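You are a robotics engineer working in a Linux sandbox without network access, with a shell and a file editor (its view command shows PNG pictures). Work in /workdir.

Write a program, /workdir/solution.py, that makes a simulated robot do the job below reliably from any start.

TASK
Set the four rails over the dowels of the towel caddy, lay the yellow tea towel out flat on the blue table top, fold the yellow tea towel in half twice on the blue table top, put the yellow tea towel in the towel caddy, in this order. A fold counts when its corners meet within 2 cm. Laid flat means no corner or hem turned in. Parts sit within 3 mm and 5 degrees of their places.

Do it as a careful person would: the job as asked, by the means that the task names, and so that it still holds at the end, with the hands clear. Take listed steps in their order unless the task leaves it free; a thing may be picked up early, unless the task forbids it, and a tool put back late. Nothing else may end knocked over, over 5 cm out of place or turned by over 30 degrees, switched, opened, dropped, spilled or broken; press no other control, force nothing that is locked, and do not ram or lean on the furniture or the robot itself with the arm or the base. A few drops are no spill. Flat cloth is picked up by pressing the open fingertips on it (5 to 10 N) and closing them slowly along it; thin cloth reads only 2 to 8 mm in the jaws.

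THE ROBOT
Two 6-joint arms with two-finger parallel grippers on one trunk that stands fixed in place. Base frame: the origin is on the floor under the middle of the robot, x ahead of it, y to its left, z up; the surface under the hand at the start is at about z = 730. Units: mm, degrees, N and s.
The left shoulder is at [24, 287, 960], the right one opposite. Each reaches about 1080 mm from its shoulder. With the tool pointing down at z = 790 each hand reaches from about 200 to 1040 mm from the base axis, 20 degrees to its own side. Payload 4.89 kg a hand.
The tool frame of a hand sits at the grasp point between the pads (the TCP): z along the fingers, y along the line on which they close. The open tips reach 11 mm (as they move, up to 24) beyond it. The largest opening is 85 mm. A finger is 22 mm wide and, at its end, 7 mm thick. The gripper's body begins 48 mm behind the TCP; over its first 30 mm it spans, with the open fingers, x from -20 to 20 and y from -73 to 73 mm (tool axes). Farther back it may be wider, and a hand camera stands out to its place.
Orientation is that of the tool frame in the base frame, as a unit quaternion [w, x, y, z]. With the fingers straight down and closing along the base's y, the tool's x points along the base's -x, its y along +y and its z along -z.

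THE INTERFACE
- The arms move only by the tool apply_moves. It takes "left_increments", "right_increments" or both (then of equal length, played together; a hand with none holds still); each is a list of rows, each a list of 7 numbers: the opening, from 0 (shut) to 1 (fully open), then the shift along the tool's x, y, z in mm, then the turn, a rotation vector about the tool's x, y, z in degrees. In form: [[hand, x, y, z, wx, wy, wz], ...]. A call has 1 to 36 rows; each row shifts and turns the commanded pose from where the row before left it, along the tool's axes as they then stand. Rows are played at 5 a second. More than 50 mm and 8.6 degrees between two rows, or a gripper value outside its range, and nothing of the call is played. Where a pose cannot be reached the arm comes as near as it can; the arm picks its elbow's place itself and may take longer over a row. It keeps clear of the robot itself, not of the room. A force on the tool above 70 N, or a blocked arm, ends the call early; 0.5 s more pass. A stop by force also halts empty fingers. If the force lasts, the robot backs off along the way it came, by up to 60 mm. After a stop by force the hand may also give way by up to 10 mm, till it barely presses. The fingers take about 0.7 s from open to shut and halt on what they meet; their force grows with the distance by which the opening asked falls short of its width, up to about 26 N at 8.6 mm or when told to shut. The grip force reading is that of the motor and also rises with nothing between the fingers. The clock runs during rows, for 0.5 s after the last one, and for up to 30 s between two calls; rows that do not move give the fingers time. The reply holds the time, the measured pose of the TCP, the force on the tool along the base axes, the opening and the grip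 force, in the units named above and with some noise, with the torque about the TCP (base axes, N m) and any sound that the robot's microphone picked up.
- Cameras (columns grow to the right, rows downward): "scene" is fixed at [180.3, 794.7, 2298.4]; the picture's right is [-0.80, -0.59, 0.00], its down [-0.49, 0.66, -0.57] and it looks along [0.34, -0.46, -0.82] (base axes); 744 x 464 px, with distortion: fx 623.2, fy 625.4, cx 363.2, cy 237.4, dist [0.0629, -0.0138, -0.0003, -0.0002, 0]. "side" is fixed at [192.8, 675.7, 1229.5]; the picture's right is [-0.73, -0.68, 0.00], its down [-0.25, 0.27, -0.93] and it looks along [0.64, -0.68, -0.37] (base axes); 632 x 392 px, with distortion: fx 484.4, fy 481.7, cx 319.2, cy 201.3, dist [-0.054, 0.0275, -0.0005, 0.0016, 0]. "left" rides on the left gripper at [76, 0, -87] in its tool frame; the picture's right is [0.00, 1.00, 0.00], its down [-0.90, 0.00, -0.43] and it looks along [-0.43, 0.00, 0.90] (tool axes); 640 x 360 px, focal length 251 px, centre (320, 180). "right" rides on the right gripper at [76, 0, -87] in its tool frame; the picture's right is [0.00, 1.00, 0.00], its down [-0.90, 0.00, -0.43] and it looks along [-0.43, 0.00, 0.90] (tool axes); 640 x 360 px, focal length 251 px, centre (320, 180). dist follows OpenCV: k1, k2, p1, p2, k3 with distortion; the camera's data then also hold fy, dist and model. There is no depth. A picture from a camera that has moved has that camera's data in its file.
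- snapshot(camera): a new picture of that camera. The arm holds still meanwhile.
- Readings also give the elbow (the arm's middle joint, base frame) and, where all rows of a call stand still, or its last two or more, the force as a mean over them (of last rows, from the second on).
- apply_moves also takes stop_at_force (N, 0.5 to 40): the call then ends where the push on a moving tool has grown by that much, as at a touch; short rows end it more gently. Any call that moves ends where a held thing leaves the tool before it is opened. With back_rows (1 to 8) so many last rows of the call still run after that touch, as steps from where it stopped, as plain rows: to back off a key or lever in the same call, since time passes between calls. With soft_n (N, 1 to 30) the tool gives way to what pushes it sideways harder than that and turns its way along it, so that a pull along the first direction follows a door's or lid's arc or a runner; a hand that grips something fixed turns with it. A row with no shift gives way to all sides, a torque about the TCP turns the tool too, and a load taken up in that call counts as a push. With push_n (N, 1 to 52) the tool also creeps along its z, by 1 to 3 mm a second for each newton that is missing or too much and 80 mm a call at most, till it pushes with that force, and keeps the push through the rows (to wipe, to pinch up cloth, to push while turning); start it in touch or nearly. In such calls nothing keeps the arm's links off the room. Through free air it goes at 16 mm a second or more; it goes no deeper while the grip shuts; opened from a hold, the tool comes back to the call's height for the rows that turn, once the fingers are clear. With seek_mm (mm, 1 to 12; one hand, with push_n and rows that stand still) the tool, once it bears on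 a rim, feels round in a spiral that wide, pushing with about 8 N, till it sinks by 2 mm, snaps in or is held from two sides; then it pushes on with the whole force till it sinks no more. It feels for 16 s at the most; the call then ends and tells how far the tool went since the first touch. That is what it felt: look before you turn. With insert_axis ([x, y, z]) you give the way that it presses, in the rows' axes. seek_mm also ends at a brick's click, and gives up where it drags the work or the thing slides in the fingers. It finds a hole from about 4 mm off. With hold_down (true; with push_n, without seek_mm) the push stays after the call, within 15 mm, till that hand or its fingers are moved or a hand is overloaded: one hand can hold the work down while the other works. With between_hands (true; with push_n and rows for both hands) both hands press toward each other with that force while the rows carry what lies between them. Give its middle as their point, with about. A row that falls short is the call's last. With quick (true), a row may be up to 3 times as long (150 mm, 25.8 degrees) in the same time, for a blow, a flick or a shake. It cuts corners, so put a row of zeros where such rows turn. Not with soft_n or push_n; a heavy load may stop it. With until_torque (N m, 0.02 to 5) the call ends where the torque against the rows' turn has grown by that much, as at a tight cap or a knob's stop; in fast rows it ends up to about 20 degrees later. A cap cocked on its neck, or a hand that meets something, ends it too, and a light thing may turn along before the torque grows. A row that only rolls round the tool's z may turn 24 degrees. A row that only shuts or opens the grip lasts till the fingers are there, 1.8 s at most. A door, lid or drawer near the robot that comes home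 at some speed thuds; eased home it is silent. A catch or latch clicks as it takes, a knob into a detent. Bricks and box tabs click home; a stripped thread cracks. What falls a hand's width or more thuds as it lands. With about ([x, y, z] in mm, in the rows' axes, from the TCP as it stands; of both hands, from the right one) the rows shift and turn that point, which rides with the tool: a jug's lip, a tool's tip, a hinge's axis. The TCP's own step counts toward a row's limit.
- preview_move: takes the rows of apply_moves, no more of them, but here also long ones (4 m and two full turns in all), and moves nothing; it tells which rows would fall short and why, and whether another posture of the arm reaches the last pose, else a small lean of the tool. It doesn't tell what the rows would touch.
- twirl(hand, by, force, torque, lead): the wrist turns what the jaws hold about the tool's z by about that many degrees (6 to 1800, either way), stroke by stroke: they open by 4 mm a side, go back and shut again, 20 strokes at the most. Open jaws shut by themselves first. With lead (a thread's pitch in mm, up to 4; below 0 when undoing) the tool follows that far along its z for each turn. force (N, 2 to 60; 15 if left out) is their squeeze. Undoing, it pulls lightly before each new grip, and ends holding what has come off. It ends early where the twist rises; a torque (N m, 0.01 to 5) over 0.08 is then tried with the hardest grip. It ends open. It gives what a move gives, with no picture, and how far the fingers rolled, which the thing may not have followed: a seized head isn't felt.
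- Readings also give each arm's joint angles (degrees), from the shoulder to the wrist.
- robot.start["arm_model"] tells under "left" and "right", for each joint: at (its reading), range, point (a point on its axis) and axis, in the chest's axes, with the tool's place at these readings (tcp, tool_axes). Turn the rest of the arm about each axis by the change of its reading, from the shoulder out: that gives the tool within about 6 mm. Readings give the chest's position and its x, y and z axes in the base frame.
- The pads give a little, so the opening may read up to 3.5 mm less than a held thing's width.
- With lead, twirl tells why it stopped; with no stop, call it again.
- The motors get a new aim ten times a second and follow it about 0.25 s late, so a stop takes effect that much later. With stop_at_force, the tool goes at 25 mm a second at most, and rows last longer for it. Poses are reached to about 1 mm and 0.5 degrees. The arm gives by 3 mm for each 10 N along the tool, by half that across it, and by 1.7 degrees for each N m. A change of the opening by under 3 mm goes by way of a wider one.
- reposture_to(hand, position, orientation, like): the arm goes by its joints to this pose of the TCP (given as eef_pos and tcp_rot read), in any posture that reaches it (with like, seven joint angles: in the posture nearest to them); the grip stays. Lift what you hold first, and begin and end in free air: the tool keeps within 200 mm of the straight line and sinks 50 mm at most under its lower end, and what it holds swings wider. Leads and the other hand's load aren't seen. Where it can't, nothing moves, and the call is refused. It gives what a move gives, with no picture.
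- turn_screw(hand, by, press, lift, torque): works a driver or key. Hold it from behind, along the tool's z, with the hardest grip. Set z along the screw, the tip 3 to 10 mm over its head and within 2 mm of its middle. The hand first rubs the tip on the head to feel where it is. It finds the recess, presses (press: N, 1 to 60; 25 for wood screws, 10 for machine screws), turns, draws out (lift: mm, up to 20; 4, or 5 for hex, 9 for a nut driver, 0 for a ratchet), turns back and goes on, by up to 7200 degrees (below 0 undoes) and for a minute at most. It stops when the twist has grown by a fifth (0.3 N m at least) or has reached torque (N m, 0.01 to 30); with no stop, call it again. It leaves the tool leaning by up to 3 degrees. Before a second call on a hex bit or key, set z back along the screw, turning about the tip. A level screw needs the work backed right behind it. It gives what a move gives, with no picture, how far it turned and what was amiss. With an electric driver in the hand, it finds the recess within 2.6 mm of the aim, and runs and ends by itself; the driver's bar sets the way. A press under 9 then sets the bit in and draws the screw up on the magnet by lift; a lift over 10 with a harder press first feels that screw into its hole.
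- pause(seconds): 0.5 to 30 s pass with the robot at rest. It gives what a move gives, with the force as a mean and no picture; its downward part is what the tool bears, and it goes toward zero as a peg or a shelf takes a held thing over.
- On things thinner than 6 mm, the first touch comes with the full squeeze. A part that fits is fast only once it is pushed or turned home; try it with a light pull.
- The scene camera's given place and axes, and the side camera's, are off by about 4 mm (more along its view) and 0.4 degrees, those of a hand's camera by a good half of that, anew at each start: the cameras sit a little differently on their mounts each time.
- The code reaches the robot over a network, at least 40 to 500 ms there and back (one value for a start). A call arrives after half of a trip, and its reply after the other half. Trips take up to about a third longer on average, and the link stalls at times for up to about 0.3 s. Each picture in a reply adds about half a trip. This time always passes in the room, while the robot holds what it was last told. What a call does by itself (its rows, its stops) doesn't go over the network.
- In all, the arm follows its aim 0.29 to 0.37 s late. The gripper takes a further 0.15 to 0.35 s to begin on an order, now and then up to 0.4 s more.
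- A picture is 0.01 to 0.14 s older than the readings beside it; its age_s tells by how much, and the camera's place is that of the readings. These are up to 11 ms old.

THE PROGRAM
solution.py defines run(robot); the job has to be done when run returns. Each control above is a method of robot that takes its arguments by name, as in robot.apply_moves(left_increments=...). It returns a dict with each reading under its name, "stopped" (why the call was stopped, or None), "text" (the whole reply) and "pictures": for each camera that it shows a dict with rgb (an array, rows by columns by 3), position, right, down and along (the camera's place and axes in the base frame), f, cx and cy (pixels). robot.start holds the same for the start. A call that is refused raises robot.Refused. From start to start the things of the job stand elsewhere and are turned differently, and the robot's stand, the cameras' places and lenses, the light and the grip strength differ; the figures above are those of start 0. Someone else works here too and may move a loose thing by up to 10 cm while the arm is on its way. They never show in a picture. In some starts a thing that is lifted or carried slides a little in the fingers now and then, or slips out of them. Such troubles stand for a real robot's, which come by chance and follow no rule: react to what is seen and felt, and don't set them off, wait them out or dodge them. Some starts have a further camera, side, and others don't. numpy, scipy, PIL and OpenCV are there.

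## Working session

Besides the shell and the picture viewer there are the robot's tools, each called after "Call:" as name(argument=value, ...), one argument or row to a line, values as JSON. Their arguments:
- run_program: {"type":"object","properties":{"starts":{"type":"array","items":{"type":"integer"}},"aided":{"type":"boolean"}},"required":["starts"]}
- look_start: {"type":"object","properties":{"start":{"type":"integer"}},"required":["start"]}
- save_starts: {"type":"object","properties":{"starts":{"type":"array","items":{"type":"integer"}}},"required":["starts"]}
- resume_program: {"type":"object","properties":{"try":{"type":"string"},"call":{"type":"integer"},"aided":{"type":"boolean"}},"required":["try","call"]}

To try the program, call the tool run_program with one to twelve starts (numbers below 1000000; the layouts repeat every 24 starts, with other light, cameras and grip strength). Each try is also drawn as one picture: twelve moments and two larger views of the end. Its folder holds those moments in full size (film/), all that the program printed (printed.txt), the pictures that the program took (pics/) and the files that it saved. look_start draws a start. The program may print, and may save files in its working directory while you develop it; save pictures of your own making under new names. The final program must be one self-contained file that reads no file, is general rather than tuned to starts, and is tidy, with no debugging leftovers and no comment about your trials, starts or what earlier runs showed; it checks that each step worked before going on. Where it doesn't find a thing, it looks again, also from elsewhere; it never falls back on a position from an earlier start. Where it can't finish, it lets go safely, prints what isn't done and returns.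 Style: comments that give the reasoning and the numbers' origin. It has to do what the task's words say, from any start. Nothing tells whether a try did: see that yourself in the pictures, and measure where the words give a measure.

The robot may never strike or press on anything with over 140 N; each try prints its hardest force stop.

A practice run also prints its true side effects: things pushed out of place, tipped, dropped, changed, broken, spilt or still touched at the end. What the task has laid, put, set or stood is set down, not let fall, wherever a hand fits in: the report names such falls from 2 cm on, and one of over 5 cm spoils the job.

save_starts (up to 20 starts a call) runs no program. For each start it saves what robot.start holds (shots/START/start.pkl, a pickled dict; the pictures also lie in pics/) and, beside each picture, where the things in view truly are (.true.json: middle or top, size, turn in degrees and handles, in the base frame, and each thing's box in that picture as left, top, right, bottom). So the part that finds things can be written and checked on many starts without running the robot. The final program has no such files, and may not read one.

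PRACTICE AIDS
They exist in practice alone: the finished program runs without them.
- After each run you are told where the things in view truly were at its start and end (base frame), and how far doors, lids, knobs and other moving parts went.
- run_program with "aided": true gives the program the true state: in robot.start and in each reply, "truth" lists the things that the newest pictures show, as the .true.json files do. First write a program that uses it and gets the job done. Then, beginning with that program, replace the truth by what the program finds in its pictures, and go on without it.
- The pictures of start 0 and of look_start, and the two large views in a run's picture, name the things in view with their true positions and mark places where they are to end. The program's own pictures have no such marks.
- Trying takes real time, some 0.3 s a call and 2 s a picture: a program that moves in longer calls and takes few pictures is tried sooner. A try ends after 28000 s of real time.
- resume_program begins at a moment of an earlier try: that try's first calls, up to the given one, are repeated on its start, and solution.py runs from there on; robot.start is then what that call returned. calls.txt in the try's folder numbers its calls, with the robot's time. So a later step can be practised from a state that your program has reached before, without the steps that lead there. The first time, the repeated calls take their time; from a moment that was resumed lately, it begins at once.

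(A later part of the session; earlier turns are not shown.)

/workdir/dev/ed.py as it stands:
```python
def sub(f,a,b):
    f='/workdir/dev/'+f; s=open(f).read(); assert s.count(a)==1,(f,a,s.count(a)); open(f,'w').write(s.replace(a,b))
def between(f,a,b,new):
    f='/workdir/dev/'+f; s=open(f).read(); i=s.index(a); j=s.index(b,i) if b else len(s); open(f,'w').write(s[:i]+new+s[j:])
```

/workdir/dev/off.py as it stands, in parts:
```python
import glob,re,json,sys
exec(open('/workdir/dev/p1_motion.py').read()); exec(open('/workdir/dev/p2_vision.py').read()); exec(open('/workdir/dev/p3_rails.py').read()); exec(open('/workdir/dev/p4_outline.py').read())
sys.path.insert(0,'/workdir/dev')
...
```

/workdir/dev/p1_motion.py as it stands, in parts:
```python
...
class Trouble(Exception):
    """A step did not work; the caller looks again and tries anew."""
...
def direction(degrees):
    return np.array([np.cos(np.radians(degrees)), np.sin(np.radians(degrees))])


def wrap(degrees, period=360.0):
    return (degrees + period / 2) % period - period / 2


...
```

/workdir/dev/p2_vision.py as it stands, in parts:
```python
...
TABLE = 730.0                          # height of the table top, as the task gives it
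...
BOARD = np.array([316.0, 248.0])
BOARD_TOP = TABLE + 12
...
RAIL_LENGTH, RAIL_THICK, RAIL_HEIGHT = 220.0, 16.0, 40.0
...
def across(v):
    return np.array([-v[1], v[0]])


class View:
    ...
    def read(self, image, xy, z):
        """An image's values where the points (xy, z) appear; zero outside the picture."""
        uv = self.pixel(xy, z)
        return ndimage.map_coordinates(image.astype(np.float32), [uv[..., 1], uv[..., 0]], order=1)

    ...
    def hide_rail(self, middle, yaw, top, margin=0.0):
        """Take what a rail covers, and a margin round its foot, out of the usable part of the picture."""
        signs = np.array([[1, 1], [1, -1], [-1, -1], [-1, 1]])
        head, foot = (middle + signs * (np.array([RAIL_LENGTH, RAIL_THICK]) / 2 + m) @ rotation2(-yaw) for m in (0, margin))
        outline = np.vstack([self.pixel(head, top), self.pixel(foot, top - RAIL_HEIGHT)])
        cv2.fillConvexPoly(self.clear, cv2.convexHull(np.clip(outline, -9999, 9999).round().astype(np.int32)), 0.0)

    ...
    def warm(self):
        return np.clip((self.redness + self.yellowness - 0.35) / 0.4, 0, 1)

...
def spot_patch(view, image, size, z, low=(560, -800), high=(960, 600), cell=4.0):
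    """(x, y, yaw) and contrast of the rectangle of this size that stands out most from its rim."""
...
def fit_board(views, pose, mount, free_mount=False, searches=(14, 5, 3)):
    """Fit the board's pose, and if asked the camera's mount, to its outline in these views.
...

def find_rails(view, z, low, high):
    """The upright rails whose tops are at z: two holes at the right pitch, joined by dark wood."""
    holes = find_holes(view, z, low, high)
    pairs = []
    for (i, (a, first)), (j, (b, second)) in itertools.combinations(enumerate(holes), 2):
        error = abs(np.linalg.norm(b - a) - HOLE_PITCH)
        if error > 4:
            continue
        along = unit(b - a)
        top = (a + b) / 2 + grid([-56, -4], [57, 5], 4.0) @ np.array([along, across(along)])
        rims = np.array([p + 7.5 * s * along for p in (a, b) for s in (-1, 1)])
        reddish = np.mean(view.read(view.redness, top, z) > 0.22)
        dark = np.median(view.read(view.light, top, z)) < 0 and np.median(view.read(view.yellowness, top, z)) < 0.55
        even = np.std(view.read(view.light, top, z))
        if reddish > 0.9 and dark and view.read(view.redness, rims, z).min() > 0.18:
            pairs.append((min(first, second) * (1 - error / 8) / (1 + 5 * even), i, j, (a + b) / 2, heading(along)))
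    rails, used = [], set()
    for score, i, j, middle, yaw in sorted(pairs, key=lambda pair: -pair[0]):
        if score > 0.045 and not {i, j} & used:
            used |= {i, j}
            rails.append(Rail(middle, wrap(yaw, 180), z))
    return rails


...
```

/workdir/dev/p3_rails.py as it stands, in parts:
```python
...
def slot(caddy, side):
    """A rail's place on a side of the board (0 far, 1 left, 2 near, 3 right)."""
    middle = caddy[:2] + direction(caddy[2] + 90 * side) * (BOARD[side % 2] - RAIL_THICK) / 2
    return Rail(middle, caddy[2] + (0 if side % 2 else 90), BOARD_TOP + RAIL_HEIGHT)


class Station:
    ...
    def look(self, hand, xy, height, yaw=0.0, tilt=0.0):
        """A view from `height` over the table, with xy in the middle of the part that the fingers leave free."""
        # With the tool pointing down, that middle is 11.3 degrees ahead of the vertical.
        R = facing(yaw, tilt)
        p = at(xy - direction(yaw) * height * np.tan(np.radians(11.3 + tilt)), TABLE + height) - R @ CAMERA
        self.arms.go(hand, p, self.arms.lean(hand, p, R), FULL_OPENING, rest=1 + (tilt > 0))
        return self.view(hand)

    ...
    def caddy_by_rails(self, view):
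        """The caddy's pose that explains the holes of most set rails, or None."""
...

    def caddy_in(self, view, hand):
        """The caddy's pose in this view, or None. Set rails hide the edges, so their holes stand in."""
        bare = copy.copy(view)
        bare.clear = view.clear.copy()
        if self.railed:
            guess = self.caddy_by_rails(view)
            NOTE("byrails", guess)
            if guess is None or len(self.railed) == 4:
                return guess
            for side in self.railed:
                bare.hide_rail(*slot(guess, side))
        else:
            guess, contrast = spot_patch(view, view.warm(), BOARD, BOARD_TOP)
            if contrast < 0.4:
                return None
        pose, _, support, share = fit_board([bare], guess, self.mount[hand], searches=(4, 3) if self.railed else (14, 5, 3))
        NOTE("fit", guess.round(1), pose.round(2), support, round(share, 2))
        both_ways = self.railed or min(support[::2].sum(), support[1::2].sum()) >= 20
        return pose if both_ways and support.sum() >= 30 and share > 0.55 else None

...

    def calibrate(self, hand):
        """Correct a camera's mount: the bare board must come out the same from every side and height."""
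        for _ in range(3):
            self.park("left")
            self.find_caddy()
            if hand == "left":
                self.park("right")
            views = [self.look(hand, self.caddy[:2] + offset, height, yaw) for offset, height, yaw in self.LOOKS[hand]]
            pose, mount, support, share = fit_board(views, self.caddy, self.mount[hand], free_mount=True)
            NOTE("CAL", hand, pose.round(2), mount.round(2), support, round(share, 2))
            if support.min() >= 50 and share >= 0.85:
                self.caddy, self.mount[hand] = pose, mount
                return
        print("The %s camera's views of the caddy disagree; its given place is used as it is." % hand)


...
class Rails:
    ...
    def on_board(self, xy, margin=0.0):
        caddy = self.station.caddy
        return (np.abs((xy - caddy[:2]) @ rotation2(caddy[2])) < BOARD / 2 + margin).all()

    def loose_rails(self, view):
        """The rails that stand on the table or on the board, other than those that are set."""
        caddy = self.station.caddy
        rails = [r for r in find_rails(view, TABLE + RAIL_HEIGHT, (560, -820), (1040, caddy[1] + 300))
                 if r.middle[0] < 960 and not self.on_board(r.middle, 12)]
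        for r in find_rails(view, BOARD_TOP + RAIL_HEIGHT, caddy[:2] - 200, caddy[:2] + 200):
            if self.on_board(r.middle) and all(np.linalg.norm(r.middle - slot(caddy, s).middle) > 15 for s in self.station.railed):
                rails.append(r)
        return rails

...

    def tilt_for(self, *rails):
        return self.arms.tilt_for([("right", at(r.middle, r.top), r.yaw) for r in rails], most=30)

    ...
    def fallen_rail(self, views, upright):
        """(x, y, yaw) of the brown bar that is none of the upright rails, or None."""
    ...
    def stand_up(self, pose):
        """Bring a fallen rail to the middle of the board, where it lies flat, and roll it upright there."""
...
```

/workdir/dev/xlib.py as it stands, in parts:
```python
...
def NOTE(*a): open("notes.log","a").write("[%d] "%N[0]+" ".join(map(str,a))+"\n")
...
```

View /tmp/m.jpg

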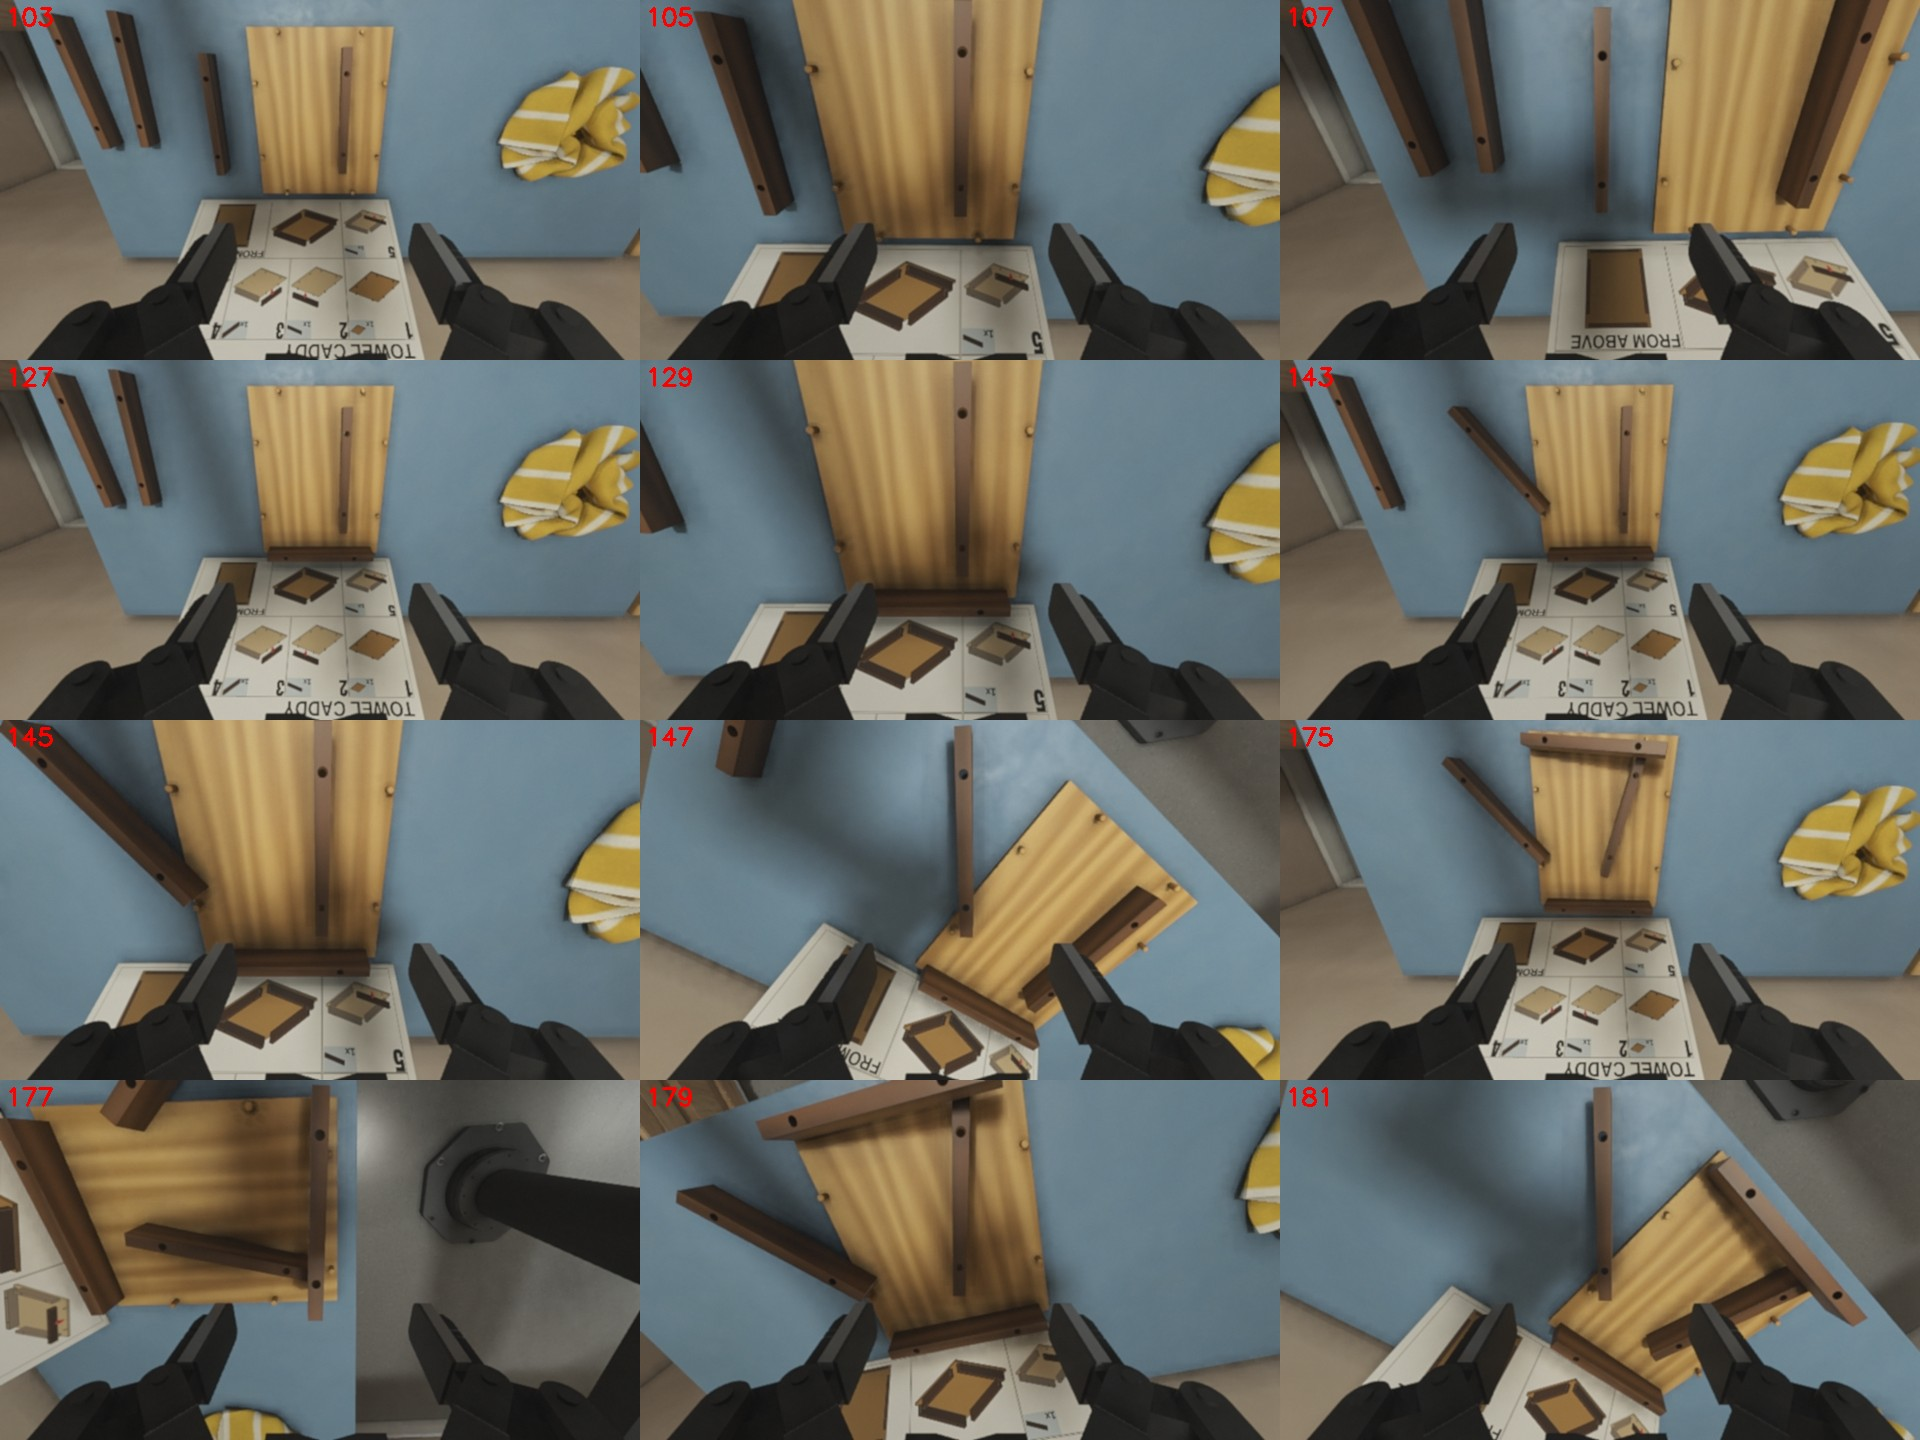

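```bash
cd /workdir; cp dev/p3_rails.py dev/old/p3_058.py; cp dev/p2_vision.py dev/old/p2_058.py; cat > /tmp/e.py <<'E'
exec(open('dev/ed.py').read())
sub('p2_vision.py','def find_rails(view, z, low, high):','def find_rails(view, z, low, high, least=0.045):')
sub('p2_vision.py','if score > 0.045 and','if score > least and')
f='p3_rails.py'
between(f,'    def caddy_in(self, view, hand):','    def calibrate(self, hand):','''    def caddy_in(self, view, covered):
        """The caddy's pose in this view, or None. Rails hide the `covered` sides, so the set ones' holes stand in."""
        if self.railed:
            guess = self.caddy_by_rails(view)
            NOTE("byrails", guess)
            if guess is None or len(covered) == 4:
                return guess
        else:
            guess, contrast = spot_patch(view, view.warm(), BOARD, BOARD_TOP)
            if contrast < 0.4:
                return None
        bare = copy.copy(view)
        bare.clear = view.clear.copy()
        for side in covered:
            bare.hide_rail(*slot(guess, side))
        pose, _, support, share = fit_board([bare], guess, self.mount["right"], searches=(4, 3) if self.railed else (14, 5, 3))
        NOTE("fit", guess.round(1), pose.round(2), support, round(share, 2))
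        both_ways = self.railed or min(support[::2].sum(), support[1::2].sum()) >= 20
        return pose if both_ways and support.sum() >= 30 and share > 0.55 else None

    def sight_caddy(self, covered):
        """Look where the caddy was, and then all over the table; returns its pose and the view."""
        nearby = (((0, 0), 500), ((70, -30), 540), ((-60, 30), 480), ((110, 0), 380))
        known = [] if self.caddy is None else [(self.caddy[:2] + offset, height) for offset, height in nearby]
        for xy, height in known + [((790, -150), 520), ((790, 50), 580), ((830, -350), 580)]:
            view = self.look("right", np.array(xy), height)
            pose = self.caddy_in(view, covered)
            if pose is not None:
                return pose, view
        raise Trouble("the towel caddy is not to be seen")

    def find_caddy(self):
        pose, view = self.sight_caddy(self.railed)
        # One picture is less exact than the calibration, so only a clear shift counts.
        if self.caddy is None or np.abs((pose - self.caddy) * [1, 1, 2.5]).max() > 1.5:
            self.caddy = pose
        return view

''')
between(f,'    def loose_rails(self, view):','    def tilt_for(self, *rails):','''    def loose_rails(self, view, least=0.045):
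        """The rails that stand on the table or on the board, other than those that are set."""
        caddy = self.station.caddy
        rails = [r for r in find_rails(view, TABLE + RAIL_HEIGHT, (560, -820), (1040, caddy[1] + 300), least)
                 if r.middle[0] < 960 and not self.on_board(r.middle, 12)]
        for r in find_rails(view, BOARD_TOP + RAIL_HEIGHT, caddy[:2] - 200, caddy[:2] + 200, least):
            if self.on_board(r.middle) and all(np.linalg.norm(r.middle - slot(caddy, s).middle) > 15 for s in self.station.railed):
                rails.append(r)
        return rails

    def next_rail(self):
        """A standing rail, measured from close above. One that has fallen or leans is stood up first, giving None."""
        station = self.station
        wanted = 4 - len(station.railed)
        views, standing = [], []
        for offset in (None, (-30, -280), (90, -380), (-60, -420), (50, -30)):
            views.append(station.find_caddy() if offset is None else station.look("right", station.caddy[:2] + offset, 420))
            standing += [r for r in self.loose_rails(views[-1]) if all(np.linalg.norm(r.middle - s.middle) > 15 for s in standing)]
            if len(standing) >= wanted:
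                break
        NOTE("standing", len(standing), "views", len(views))
        # What stands on the board is in the way of every other rail. After it comes the nearest, so none is carried over another.
        standing.sort(key=lambda r: (r.top < BOARD_TOP + RAIL_HEIGHT, abs(r.middle[1] - station.caddy[1])))
        if len(standing) < wanted and not (standing and self.on_board(standing[0].middle)):
            fallen = self.fallen_rail(views, standing + [slot(station.caddy, s) for s in station.railed])
            if fallen is not None:
                return self.stand_up(fallen)
        for rough in standing:
            # A hole may show only faintly in the hand's shadow; knowing where the rail is makes up for that.
            for aside, height in ((0, 310), (60, 330), (-60, 360)):
                view = station.look("right", rough.middle + aside * across(direction(rough.yaw)), height, rough.yaw)
                for rail in self.loose_rails(view, least=0.028):
                    if np.linalg.norm(rail.middle - rough.middle) < 15 and abs(wrap(rail.yaw - rough.yaw, 180)) < 6:
                        return None if self.leans(rail) and self.stand_up(np.r_[rail.middle, rail.yaw]) else rail
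        raise Trouble("no loose rail is to be seen")

''')
E
grep -n "def between" -A8 dev/ed.py; grep -n "find_caddy\|check_seat" dev/p*.py
```

```text
3:def between(f,a,b,new):
4-    f='/workdir/dev/'+f; s=open(f).read(); i=s.index(a); j=s.index(b,i) if b else len(s); open(f,'w').write(s[:i]+new+s[j:])
dev/p3_rails.py:85:    def find_caddy(self, hand="right"):
dev/p3_rails.py:103:            self.find_caddy()
dev/p3_rails.py:163:            views.append(station.find_caddy() if offset is None else station.look("right", station.caddy[:2] + offset, 420))
dev/p3_rails.py:244:        self.check_seat(place)
dev/p3_rails.py:247:    def check_seat(self, place):
dev/p6_fold.py:31:        self.station.find_caddy()
dev/p7_job.py:23:        self.station.find_caddy()
dev/p7_job.py:25:            self.rails.check_seat(slot(self.station.caddy, side))
dev/p7_job.py:33:                    self.station.find_caddy()
```

```bash
cd /workdir; cat /tmp/e.py; wc -l dev/p*.py
```

```text
exec(open('dev/ed.py').read())
sub('p2_vision.py','def find_rails(view, z, low, high):','def find_rails(view, z, low, high, least=0.045):')
sub('p2_vision.py','if score > 0.045 and','if score > least and')
f='p3_rails.py'
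between(f,'    def caddy_in(self, view, hand):','    def calibrate(self, hand):','''    def caddy_in(self, view, covered):
        """The caddy's pose in this view, or None. Rails hide the `covered` sides, so the set ones' holes stand in."""
        if self.railed:
            guess = self.caddy_by_rails(view)
            NOTE("byrails", guess)
            if guess is None or len(covered) == 4:
                return guess
        else:
            guess, contrast = spot_patch(view, view.warm(), BOARD, BOARD_TOP)
            if contrast < 0.4:
                return None
        bare = copy.copy(view)
        bare.clear = view.clear.copy()
        for side in covered:
            bare.hide_rail(*slot(guess, side))
        pose, _, support, share = fit_board([bare], guess, self.mount["right"], searches=(4, 3) if self.railed else (14, 5, 3))
        NOTE("fit", guess.round(1), pose.round(2), support, round(share, 2))
        both_ways = self.railed or min(support[::2].sum(), support[1::2].sum()) >= 20
        return pose if both_ways and support.sum() >= 30 and share > 0.55 else None

    def sight_caddy(self, covered):
        """Look where the caddy was, and then all over the table; returns its pose and the view."""
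        nearby = (((0, 0), 500), ((70, -30), 540), ((-60, 30), 480), ((110, 0), 380))
        known = [] if self.caddy is None else [(self.caddy[:2] + offset, height) for offset, height in nearby]
        for xy, height in known + [((790, -150), 520), ((790, 50), 580), ((830, -350), 580)]:
            view = self.look("right", np.array(xy), height)
            pose = self.caddy_in(view, covered)
            if pose is not None:
                return pose, view
        raise Trouble("the towel caddy is not to be seen")

    def find_caddy(self):
        pose, view = self.sight_caddy(self.railed)
        # One picture is less exact than the calibration, so only a clear shift counts.
        if self.caddy is None or np.abs((pose - self.caddy) * [1, 1, 2.5]).max() > 1.5:
            self.caddy = pose
        return view

''')
between(f,'    def loose_rails(self, view):','    def tilt_for(self, *rails):','''    def loose_rails(self, view, least=0.045):
        """The rails that stand on the table or on the board, other than those that are set."""
        caddy = self.station.caddy
        rails = [r for r in find_rails(view, TABLE + RAIL_HEIGHT, (560, -820), (1040, caddy[1] + 300), least)
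                 if r.middle[0] < 960 and not self.on_board(r.middle, 12)]
        for r in find_rails(view, BOARD_TOP + RAIL_HEIGHT, caddy[:2] - 200, caddy[:2] + 200, least):
            if self.on_board(r.middle) and all(np.linalg.norm(r.middle - slot(caddy, s).middle) > 15 for s in self.station.railed):
                rails.append(r)
        return rails

    def next_rail(self):
        """A standing rail, measured from close above. One that has fallen or leans is stood up first, giving None."""
        station = self.station
        wanted = 4 - len(station.railed)
        views, standing = [], []
        for offset in (None, (-30, -280), (90, -380), (-60, -420), (50, -30)):
            views.append(station.find_caddy() if offset is None else station.look("right", station.caddy[:2] + offset, 420))
            standing += [r for r in self.loose_rails(views[-1]) if all(np.linalg.norm(r.middle - s.middle) > 15 for s in standing)]
            if len(standing) >= wanted:
                break
        NOTE("standing", len(standing), "views", len(views))
        # What stands on the board is in the way of every other rail. After it comes the nearest, so none is carried over another.
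        standing.sort(key=lambda r: (r.top < BOARD_TOP + RAIL_HEIGHT, abs(r.middle[1] - station.caddy[1])))
        if len(standing) < wanted and not (standing and self.on_board(standing[0].middle)):
            fallen = self.fallen_rail(views, standing + [slot(station.caddy, s) for s in station.railed])
            if fallen is not None:
                return self.stand_up(fallen)
        for rough in standing:
            # A hole may show only faintly in the hand's shadow; knowing where the rail is makes up for that.
            for aside, height in ((0, 310), (60, 330), (-60, 360)):
                view = station.look("right", rough.middle + aside * across(direction(rough.yaw)), height, rough.yaw)
                for rail in self.loose_rails(view, least=0.028):
                    if np.linalg.norm(rail.middle - rough.middle) < 15 and abs(wrap(rail.yaw - rough.yaw, 180)) < 6:
                        return None if self.leans(rail) and self.stand_up(np.r_[rail.middle, rail.yaw]) else rail
        raise Trouble("no loose rail is to be seen")

''')
  188 dev/p1_motion.py
  249 dev/p2_vision.py
  344 dev/p3_rails.py
  167 dev/p4_outline.py
  482 dev/p5_towel.py
  138 dev/p6_fold.py
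   63 dev/p7_job.py
 1631 total
```

```bash
cd /workdir; cat dev/p3_rails.py
```

```text
# ---------------------------------------------------------------- looking around

def slot(caddy, side):
    """A rail's place on a side of the board (0 far, 1 left, 2 near, 3 right)."""
    middle = caddy[:2] + direction(caddy[2] + 90 * side) * (BOARD[side % 2] - RAIL_THICK) / 2
    return Rail(middle, caddy[2] + (0 if side % 2 else 90), BOARD_TOP + RAIL_HEIGHT)


class Station:
    """The arms together with what has been learnt about their cameras and about the caddy."""

    # Offset from the caddy, height and heading of the views that calibrate each camera.
    LOOKS = {"left": [((0, 0), 450, 0), ((0, 0), 370, -90), ((-70, 50), 240, 0), ((0, 20), 400, 70), ((0, 150), 400, 0)],
             "right": [((0, 0), 450, 0), ((0, 0), 370, -90), ((-70, 0), 230, 0), ((0, 0), 370, 90), ((0, 0), 420, 160),
                       ((0, -150), 400, 0)]}

    def __init__(self, robot):
        self.robot = robot
        self.arms = Arms(robot)
        self.mount = {h: np.zeros(6) for h in HANDS}
        self.table_colour = {h: None for h in HANDS}
        self.caddy = None              # x, y, yaw of the board
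        self.railed = set()            # the sides that have their rail

    def view(self, hand):
        reply = self.robot.snapshot(camera=hand)
        self.arms.now.update(reply)
        view = View(reply["pictures"][hand], self.mount[hand], self.table_colour[hand], self.arms.width(hand))
        self.table_colour[hand] = view.table_colour
        return view

    def look(self, hand, xy, height, yaw=0.0, tilt=0.0):
        """A view from `height` over the table, with xy in the middle of the part that the fingers leave free."""
        # With the tool pointing down, that middle is 11.3 degrees ahead of the vertical.
        R = facing(yaw, tilt)
        p = at(xy - direction(yaw) * height * np.tan(np.radians(11.3 + tilt)), TABLE + height) - R @ CAMERA
        self.arms.go(hand, p, self.arms.lean(hand, p, R), FULL_OPENING, rest=1 + (tilt > 0))
        return self.view(hand)

    def park(self, hand):
        self.arms.rise(hand, TABLE + 200)
        self.arms.go(hand, [560, 430 if hand == "left" else -430, TABLE + 330], DOWN)

    def caddy_by_rails(self, view):
        """The caddy's pose that explains the holes of most set rails, or None."""
        last = self.caddy
        rails = find_rails(view, BOARD_TOP + RAIL_HEIGHT, last[:2] - 280, last[:2] + 280)

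        def poses(near, mm, degrees):
            """The poses close to this one that would put a set rail where one is seen."""
            for side, rail in itertools.product(self.railed, rails):
                yaw = near[2] + wrap(rail.yaw - slot(near, side).yaw, 180)
                xy = rail.middle - slot(np.array([0, 0, yaw]), side).middle
                if np.linalg.norm(xy - near[:2]) < mm and abs(yaw - near[2]) < degrees:
                    yield np.r_[xy, yaw]

        groups = [list(poses(pose, 6, 3)) for pose in poses(last, 140, 40)]
        best = max(groups, key=lambda group: len(group) - np.linalg.norm(group[0] - last) / 200, default=[])
        # One rail of several could as well be a loose one, unless it is just where it was.
        enough = best and (len(best) >= min(len(self.railed), 2) or np.linalg.norm(best[0] - last) < 3)
        return np.median(best, axis=0) if enough else None

    def caddy_in(self, view, hand):
        """The caddy's pose in this view, or None. Set rails hide the edges, so their holes stand in."""
        bare = copy.copy(view)
        bare.clear = view.clear.copy()
        if self.railed:
            guess = self.caddy_by_rails(view)
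            NOTE("byrails", guess)
            if guess is None or len(self.railed) == 4:
                return guess
            for side in self.railed:
                bare.hide_rail(*slot(guess, side))
        else:
            guess, contrast = spot_patch(view, view.warm(), BOARD, BOARD_TOP)
            if contrast < 0.4:
                return None
        pose, _, support, share = fit_board([bare], guess, self.mount[hand], searches=(4, 3) if self.railed else (14, 5, 3))
        NOTE("fit", guess.round(1), pose.round(2), support, round(share, 2))
        both_ways = self.railed or min(support[::2].sum(), support[1::2].sum()) >= 20
        return pose if both_ways and support.sum() >= 30 and share > 0.55 else None

    def find_caddy(self, hand="right"):
        """Check that the caddy is where it was; if it is not, search the table for it."""
        nearby = (((0, 0), 500), ((70, -30), 540), ((-60, 30), 480), ((110, 0), 380))
        known = [] if self.caddy is None else [(self.caddy[:2] + offset, height) for offset, height in nearby]
        for xy, height in known + [((790, -150), 520), ((790, 50), 580), ((830, -350), 580)]:
            view = self.look(hand, np.array(xy), height)
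            pose = self.caddy_in(view, hand)
            if pose is not None:
                # One picture is less exact than the calibration, so only a clear shift counts.
                if self.caddy is None or np.abs((pose - self.caddy) * [1, 1, 2.5]).max() > 1.5:
                    self.caddy = pose
                return view
        raise Trouble("the towel caddy is not to be seen")

    def calibrate(self, hand):
        """Correct a camera's mount: the bare board must come out the same from every side and height."""
        for _ in range(3):
            self.park("left")
            self.find_caddy()
            if hand == "left":
                self.park("right")
            views = [self.look(hand, self.caddy[:2] + offset, height, yaw) for offset, height, yaw in self.LOOKS[hand]]
            pose, mount, support, share = fit_board(views, self.caddy, self.mount[hand], free_mount=True)
            NOTE("CAL", hand, pose.round(2), mount.round(2), support, round(share, 2))
            if support.min() >= 50 and share >= 0.85:
                self.caddy, self.mount[hand] = pose, mount
                return
        print("The %s camera's views of the caddy disagree; its given place is used as it is." % hand)


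# ---------------------------------------------------------------- the rails

RAIL_OPENING = 28.0                    # leaves 6 mm a side and still fits between rails 16 mm apart
RAIL_CLEAR = BOARD_TOP + 2 * RAIL_HEIGHT + 8       # a carried rail's top, to pass 8 mm over the set ones


class Rails:
    """Sets the four rails with the right hand, which has both the rails and the caddy in reach."""

    def __init__(self, station):
        self.station, self.arms = station, station.arms
        self.shifts = itertools.cycle((0, -35, 35))        # a fallen rail is tried at another spot each time

    def run(self):
        station = self.station
        for _ in range(16):
            side = next(s for s in (0, 2, 1, 3) if s not in station.railed)
            try:
                rail = self.next_rail()
                if rail is not None:
                    self.set_rail(rail, side)
            except Trouble as trouble:
                print("rails:", str(trouble)[:90], N[0])
                self.free_hands()
            if len(station.railed) == 4:
                return
        raise Trouble("only %d of the four rails are set" % len(station.railed))

    def on_board(self, xy, margin=0.0):
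        caddy = self.station.caddy
        return (np.abs((xy - caddy[:2]) @ rotation2(caddy[2])) < BOARD / 2 + margin).all()

    def loose_rails(self, view):
        """The rails that stand on the table or on the board, other than those that are set."""
        caddy = self.station.caddy
        rails = [r for r in find_rails(view, TABLE + RAIL_HEIGHT, (560, -820), (1040, caddy[1] + 300))
                 if r.middle[0] < 960 and not self.on_board(r.middle, 12)]
        for r in find_rails(view, BOARD_TOP + RAIL_HEIGHT, caddy[:2] - 200, caddy[:2] + 200):
            if self.on_board(r.middle) and all(np.linalg.norm(r.middle - slot(caddy, s).middle) > 15 for s in self.station.railed):
                rails.append(r)
        return rails

    def next_rail(self):
        """A standing rail, measured from close above. A fallen one is stood up first, giving None."""
        station = self.station
        wanted = 4 - len(station.railed)
        views, standing = [], []
        for offset in (None, (-30, -280), (90, -380), (-60, -420), (50, -30)):
            views.append(station.find_caddy() if offset is None else station.look("right", station.caddy[:2] + offset, 420))
            standing += [r for r in self.loose_rails(views[-1]) if all(np.linalg.norm(r.middle - s.middle) > 15 for s in standing)]
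            if len(standing) >= wanted:
                break
        else:
            fallen = self.fallen_rail(views, standing + [slot(station.caddy, s) for s in station.railed])
            if fallen is not None:
                return self.stand_up(fallen)
        NOTE("standing", len(standing), "views", len(views))
        # Nearest first, so that no rail is carried over another.
        for rough in sorted(standing, key=lambda r: abs(r.middle[1] - station.caddy[1])):
            for rail in self.loose_rails(station.look("right", rough.middle, 310, rough.yaw)):
                if np.linalg.norm(rail.middle - rough.middle) < 15:
                    return rail
        raise Trouble("no loose rail is to be seen")

    def tilt_for(self, *rails):
        return self.arms.tilt_for([("right", at(r.middle, r.top), r.yaw) for r in rails], most=30)

    def pick(self, rail, tilt):
        """Grip a standing rail by its middle; returns the height of the TCP over the rail's top."""
        arms, R = self.arms, facing(rail.yaw, tilt)
        along = direction(rail.yaw)
        arms.follow({"right": [(at(rail.middle, rail.top + 70), R, RAIL_OPENING), (at(rail.middle, rail.top + 32),)]})
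        arms.trim("right", at(rail.middle, rail.top + 32), R, within=1.0)
        if held_hole(self.station.view("right"), rail.middle - along * HOLE_PITCH / 2, along, rail.top) is None:
            raise Trouble("the rail is no longer where it was seen")
        # The pads then cover two thirds of the rail's height; a tipped hand stays higher for its camera's sake.
        if arms.go("right", at(rail.middle, rail.top - 4 + tilt / 4), step=8, stop_at_force=6):
            raise Trouble("the fingers met something beside the rail")
        arms.go("right", opening=0)
        if abs(arms.width("right") - RAIL_THICK) > 3:
            raise Trouble("the fingers did not close on a rail")
        return arms.pose("right")[0][2] - rail.top

    def in_hand(self, over):
        """Where the held rail's middle and top are, from the TCP; it may have slid since it was gripped."""
        view = self.station.view("right")
        if self.arms.width("right") < RAIL_THICK / 2:
            raise Slipped("the rail has left the fingers")
        p, R = self.arms.pose("right")
        along = unit(-R[:2, 0])
        top = held_top(view, p[:2], along, p[2] - over)
        NOTE("slide", round(top - (p[2] - over), 1))
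        top = top if abs(top - (p[2] - over)) > 2 else p[2] - over
        hole = held_hole(view, p[:2] - along * HOLE_PITCH / 2, along, top)
        if hole is None:
            raise Trouble("the rail has slid too far in the fingers")
        return along * ((hole - p[:2]) @ along + HOLE_PITCH / 2), p[2] - top

    def set_rail(self, rail, side):
        arms, caddy = self.arms, self.station.caddy
        place = slot(caddy, side)
        tilt = self.tilt_for(rail, place)
        over = self.pick(rail, tilt)
        R = facing(place.yaw, tilt)
        # The rail turns over the middle of the board and comes to its dowels low and from inside,
        # away from the leaflet and from the table's edge.
        inside = place.middle + 45 * unit(caddy[:2] - place.middle)
        way = [rail.middle, caddy[:2], inside] if side % 2 == 0 else [rail.middle, inside]
        arms.follow({"right": [(at(xy, RAIL_CLEAR + over), R if k else None) for k, xy in enumerate(way)]}, step=24)
        for seek in (4, 7):
            offset, over = self.in_hand(over)
            xy, seat = place.middle - offset, place.top + over
            hover = seat + DOWEL_LENGTH + 6
            arms.follow({"right": [(at(inside, hover),), (at(xy, hover),)]}, step=16)
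            arms.trim("right", at(xy, hover), R)
            arms.go("right", at(xy, seat - 3), step=4, stop_at_force=4)
            NOTE("side", side, "tilt", tilt, "off", offset.round(1), "contact", (arms.pose("right")[0] - at(xy, seat)).round(1))
            if arms.pose("right")[0][2] > seat + 4:
                arms.press("right", 15, seek_mm=seek)
                NOTE("  seek", (arms.pose("right")[0] - at(xy, seat)).round(1))
            if abs(arms.pose("right")[0][2] - seat) < 6:
                break
            arms.follow({"right": [(at(arms.aim["right"][0], hover),), (at(inside, hover), R)]}, step=12)
        else:
            raise Trouble("the rail did not find its dowels")
        arms.press("right", 20, rows=5)
        place = place._replace(middle=arms.pose("right")[0][:2] + offset)      # a seek may drag the caddy along
        arms.go("right", arms.aim["right"][0] + 3 * UP, opening=RAIL_OPENING)
        arms.rise("right", place.top + 70)
        self.check_seat(place)
        self.station.railed.add(side)

    def check_seat(self, place):
        inward = unit(self.station.caddy[:2] - place.middle)
        for shift, height in ((25, 330), (80, 400)):
            view = self.station.look("right", place.middle + shift * inward, height, place.yaw)
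            for r in find_rails(view, place.top, place.middle - 130, place.middle + 130):
                NOTE("  seat", (r.middle - place.middle).round(1), round(wrap(r.yaw - place.yaw, 180), 1))
                if np.linalg.norm(r.middle - place.middle) < 5 and abs(wrap(r.yaw - place.yaw, 180)) < 3:
                    return
        raise Trouble("the rail is not seen in its place")

    def put_on_board(self, hand, xy, opening):
        """Put a held rail down on the board, which is flat, free and far from the table's edges."""
        arms, caddy = self.arms, self.station.caddy
        tilt = np.degrees(np.arcsin(-arms.aim[hand][1][2, 0]))
        arms.rise(hand, RAIL_CLEAR + 5, step=24)
        arms.go(hand, at(xy, RAIL_CLEAR + 5), facing(caddy[2], tilt), step=24)
        arms.go(hand, at(xy, BOARD_TOP + 10), step=6, stop_at_force=4)
        arms.go(hand, arms.aim[hand][0] + UP, opening=opening)
        arms.rise(hand, RAIL_CLEAR + 40)

    def free_hands(self):
        """After trouble: set down what is still held, and get clear."""
        arms = self.arms
        for hand in HANDS:
            with contextlib.suppress(Trouble):
                if arms.opening[hand] == 0 and arms.width(hand) > RAIL_THICK / 2:
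                    spot = self.station.caddy[:2] + [-10, 45 if hand == "left" else 0]
                    self.put_on_board(hand, spot, arms.width(hand) + 12)
            arms.get_clear(hand, RAIL_CLEAR + 60)
        self.station.park("left")

    def fallen_rail(self, views, upright):
        """(x, y, yaw) of the brown bar that is none of the upright rails, or None."""
        caddy = self.station.caddy
        board = np.median(views[0].read(views[0].paleness(), caddy[:2] + grid((-100, -90), (101, 91), 5.0), BOARD_TOP))

        def bar(view, low, high, cell):
            for rail in upright:
                view.hide_rail(*rail, margin=12)                    # its shadow looks just as brown
            return spot_patch(view, view.brown(board), (RAIL_LENGTH, RAIL_HEIGHT), TABLE + RAIL_THICK + 6, low, high, cell)

        bars = [bar(view, (600, -760), (950, caddy[1] + 200), 4.0) for view in views]
        NOTE("bars", *[np.r_[b[0], round(b[1], 2)] for b in bars])
        for rough, _ in sorted(bars, key=lambda b: -b[1])[:3]:
            view = self.station.look("right", rough[:2], 380, rough[2])
            pose, contrast = bar(view, rough[:2] - 30, rough[:2] + 30, 2.0)
            NOTE("fallen", rough, pose, round(contrast, 2))
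            if contrast > 0.35:
                return pose
        return None

    def pick_lying(self, pose, shift, tilt=0):
        """Grip a fallen rail across its width, `shift` from its middle."""
        arms = self.arms
        grip, R = pose[:2] + shift * direction(pose[2]), facing(pose[2], tilt)
        arms.follow({"right": [(at(grip, TABLE + 130), R, 60), (at(grip, TABLE + 85),)]})
        arms.go("right", at(grip, TABLE + 10), step=6, stop_at_force=4)
        if arms.pose("right")[0][2] > TABLE + 60:                   # shutting here could lift a set rail off
            raise Trouble("the fingers met something beside the fallen rail")
        arms.go("right", arms.aim["right"][0] + 5 * UP)
        arms.go("right", opening=0)
        NOTE("lying", arms.pose("right")[0], arms.width("right"))
        if not RAIL_THICK - 3 < arms.width("right") < RAIL_HEIGHT + 6:
            arms.go("right", opening=60)
            raise Trouble("the fallen rail was not caught")

    def stand_up(self, pose):
        """Bring a fallen rail to the middle of the board, where it lies flat, and roll it upright there."""
        arms, caddy = self.arms, self.station.caddy
        if np.abs((pose - caddy) * [1, 1, 2]).max() > 45:
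            if pose[1] > -400 and pose[2] < -45:
                pose = pose + [0, 0, 180]          # across the table, the hand can only tip away from its shoulder
            self.pick_lying(pose, next(self.shifts), self.tilt_for(Rail(pose[:2], pose[2], TABLE + 30)))
            return self.put_on_board("right", caddy[:2], arms.width("right") + 14)
        self.pick_lying(pose, 45)
        if arms.width("right") < RAIL_HEIGHT - 5:
            return self.put_on_board("right", caddy[:2] + [45, 0], RAIL_OPENING)
        # Each hand gives half of the quarter roll by leaning toward the other. The rail's middle lies
        # 17 mm beyond the giving TCP; the taking hand grips 4 mm below the face that is to be the top.
        middle = at(caddy[:2] + [-15, 45], RAIL_CLEAR)
        ahead = np.array([1.0, 0.0, 0.0])
        giving, taking = turn(ahead, 45) @ DOWN, turn(ahead, -45) @ DOWN
        give = middle + 45 * ahead - 17 * giving[:, 2]
        take = middle - 40 * ahead - 16 * taking[:, 2]
        arms.follow({"left": [(take - 200 * taking[:, 2], taking, 40)]})
        arms.rise("right", RAIL_CLEAR, step=24)
        arms.follow({"right": [(give, giving)]}, step=24)
        arms.go("left", take - 45 * taking[:, 2])
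        arms.go("left", take, step=8, stop_at_force=6)
        arms.go("left", opening=0)
        NOTE("handover", arms.width("left"), arms.force("left"), arms.pose("left")[0] - take, arms.pose("right")[0] - give)
        if abs(arms.width("left") - RAIL_THICK) > 4:
            arms.follow({"left": [(None, None, 40), (take - 200 * taking[:, 2],)]})
            raise Trouble("the left hand missed the rail")
        arms.go("right", opening=60)
        arms.go("right", give - 200 * giving[:, 2])
        self.put_on_board("left", middle[:2] - 40 * ahead[:2], RAIL_OPENING)
        self.station.park("left")
```

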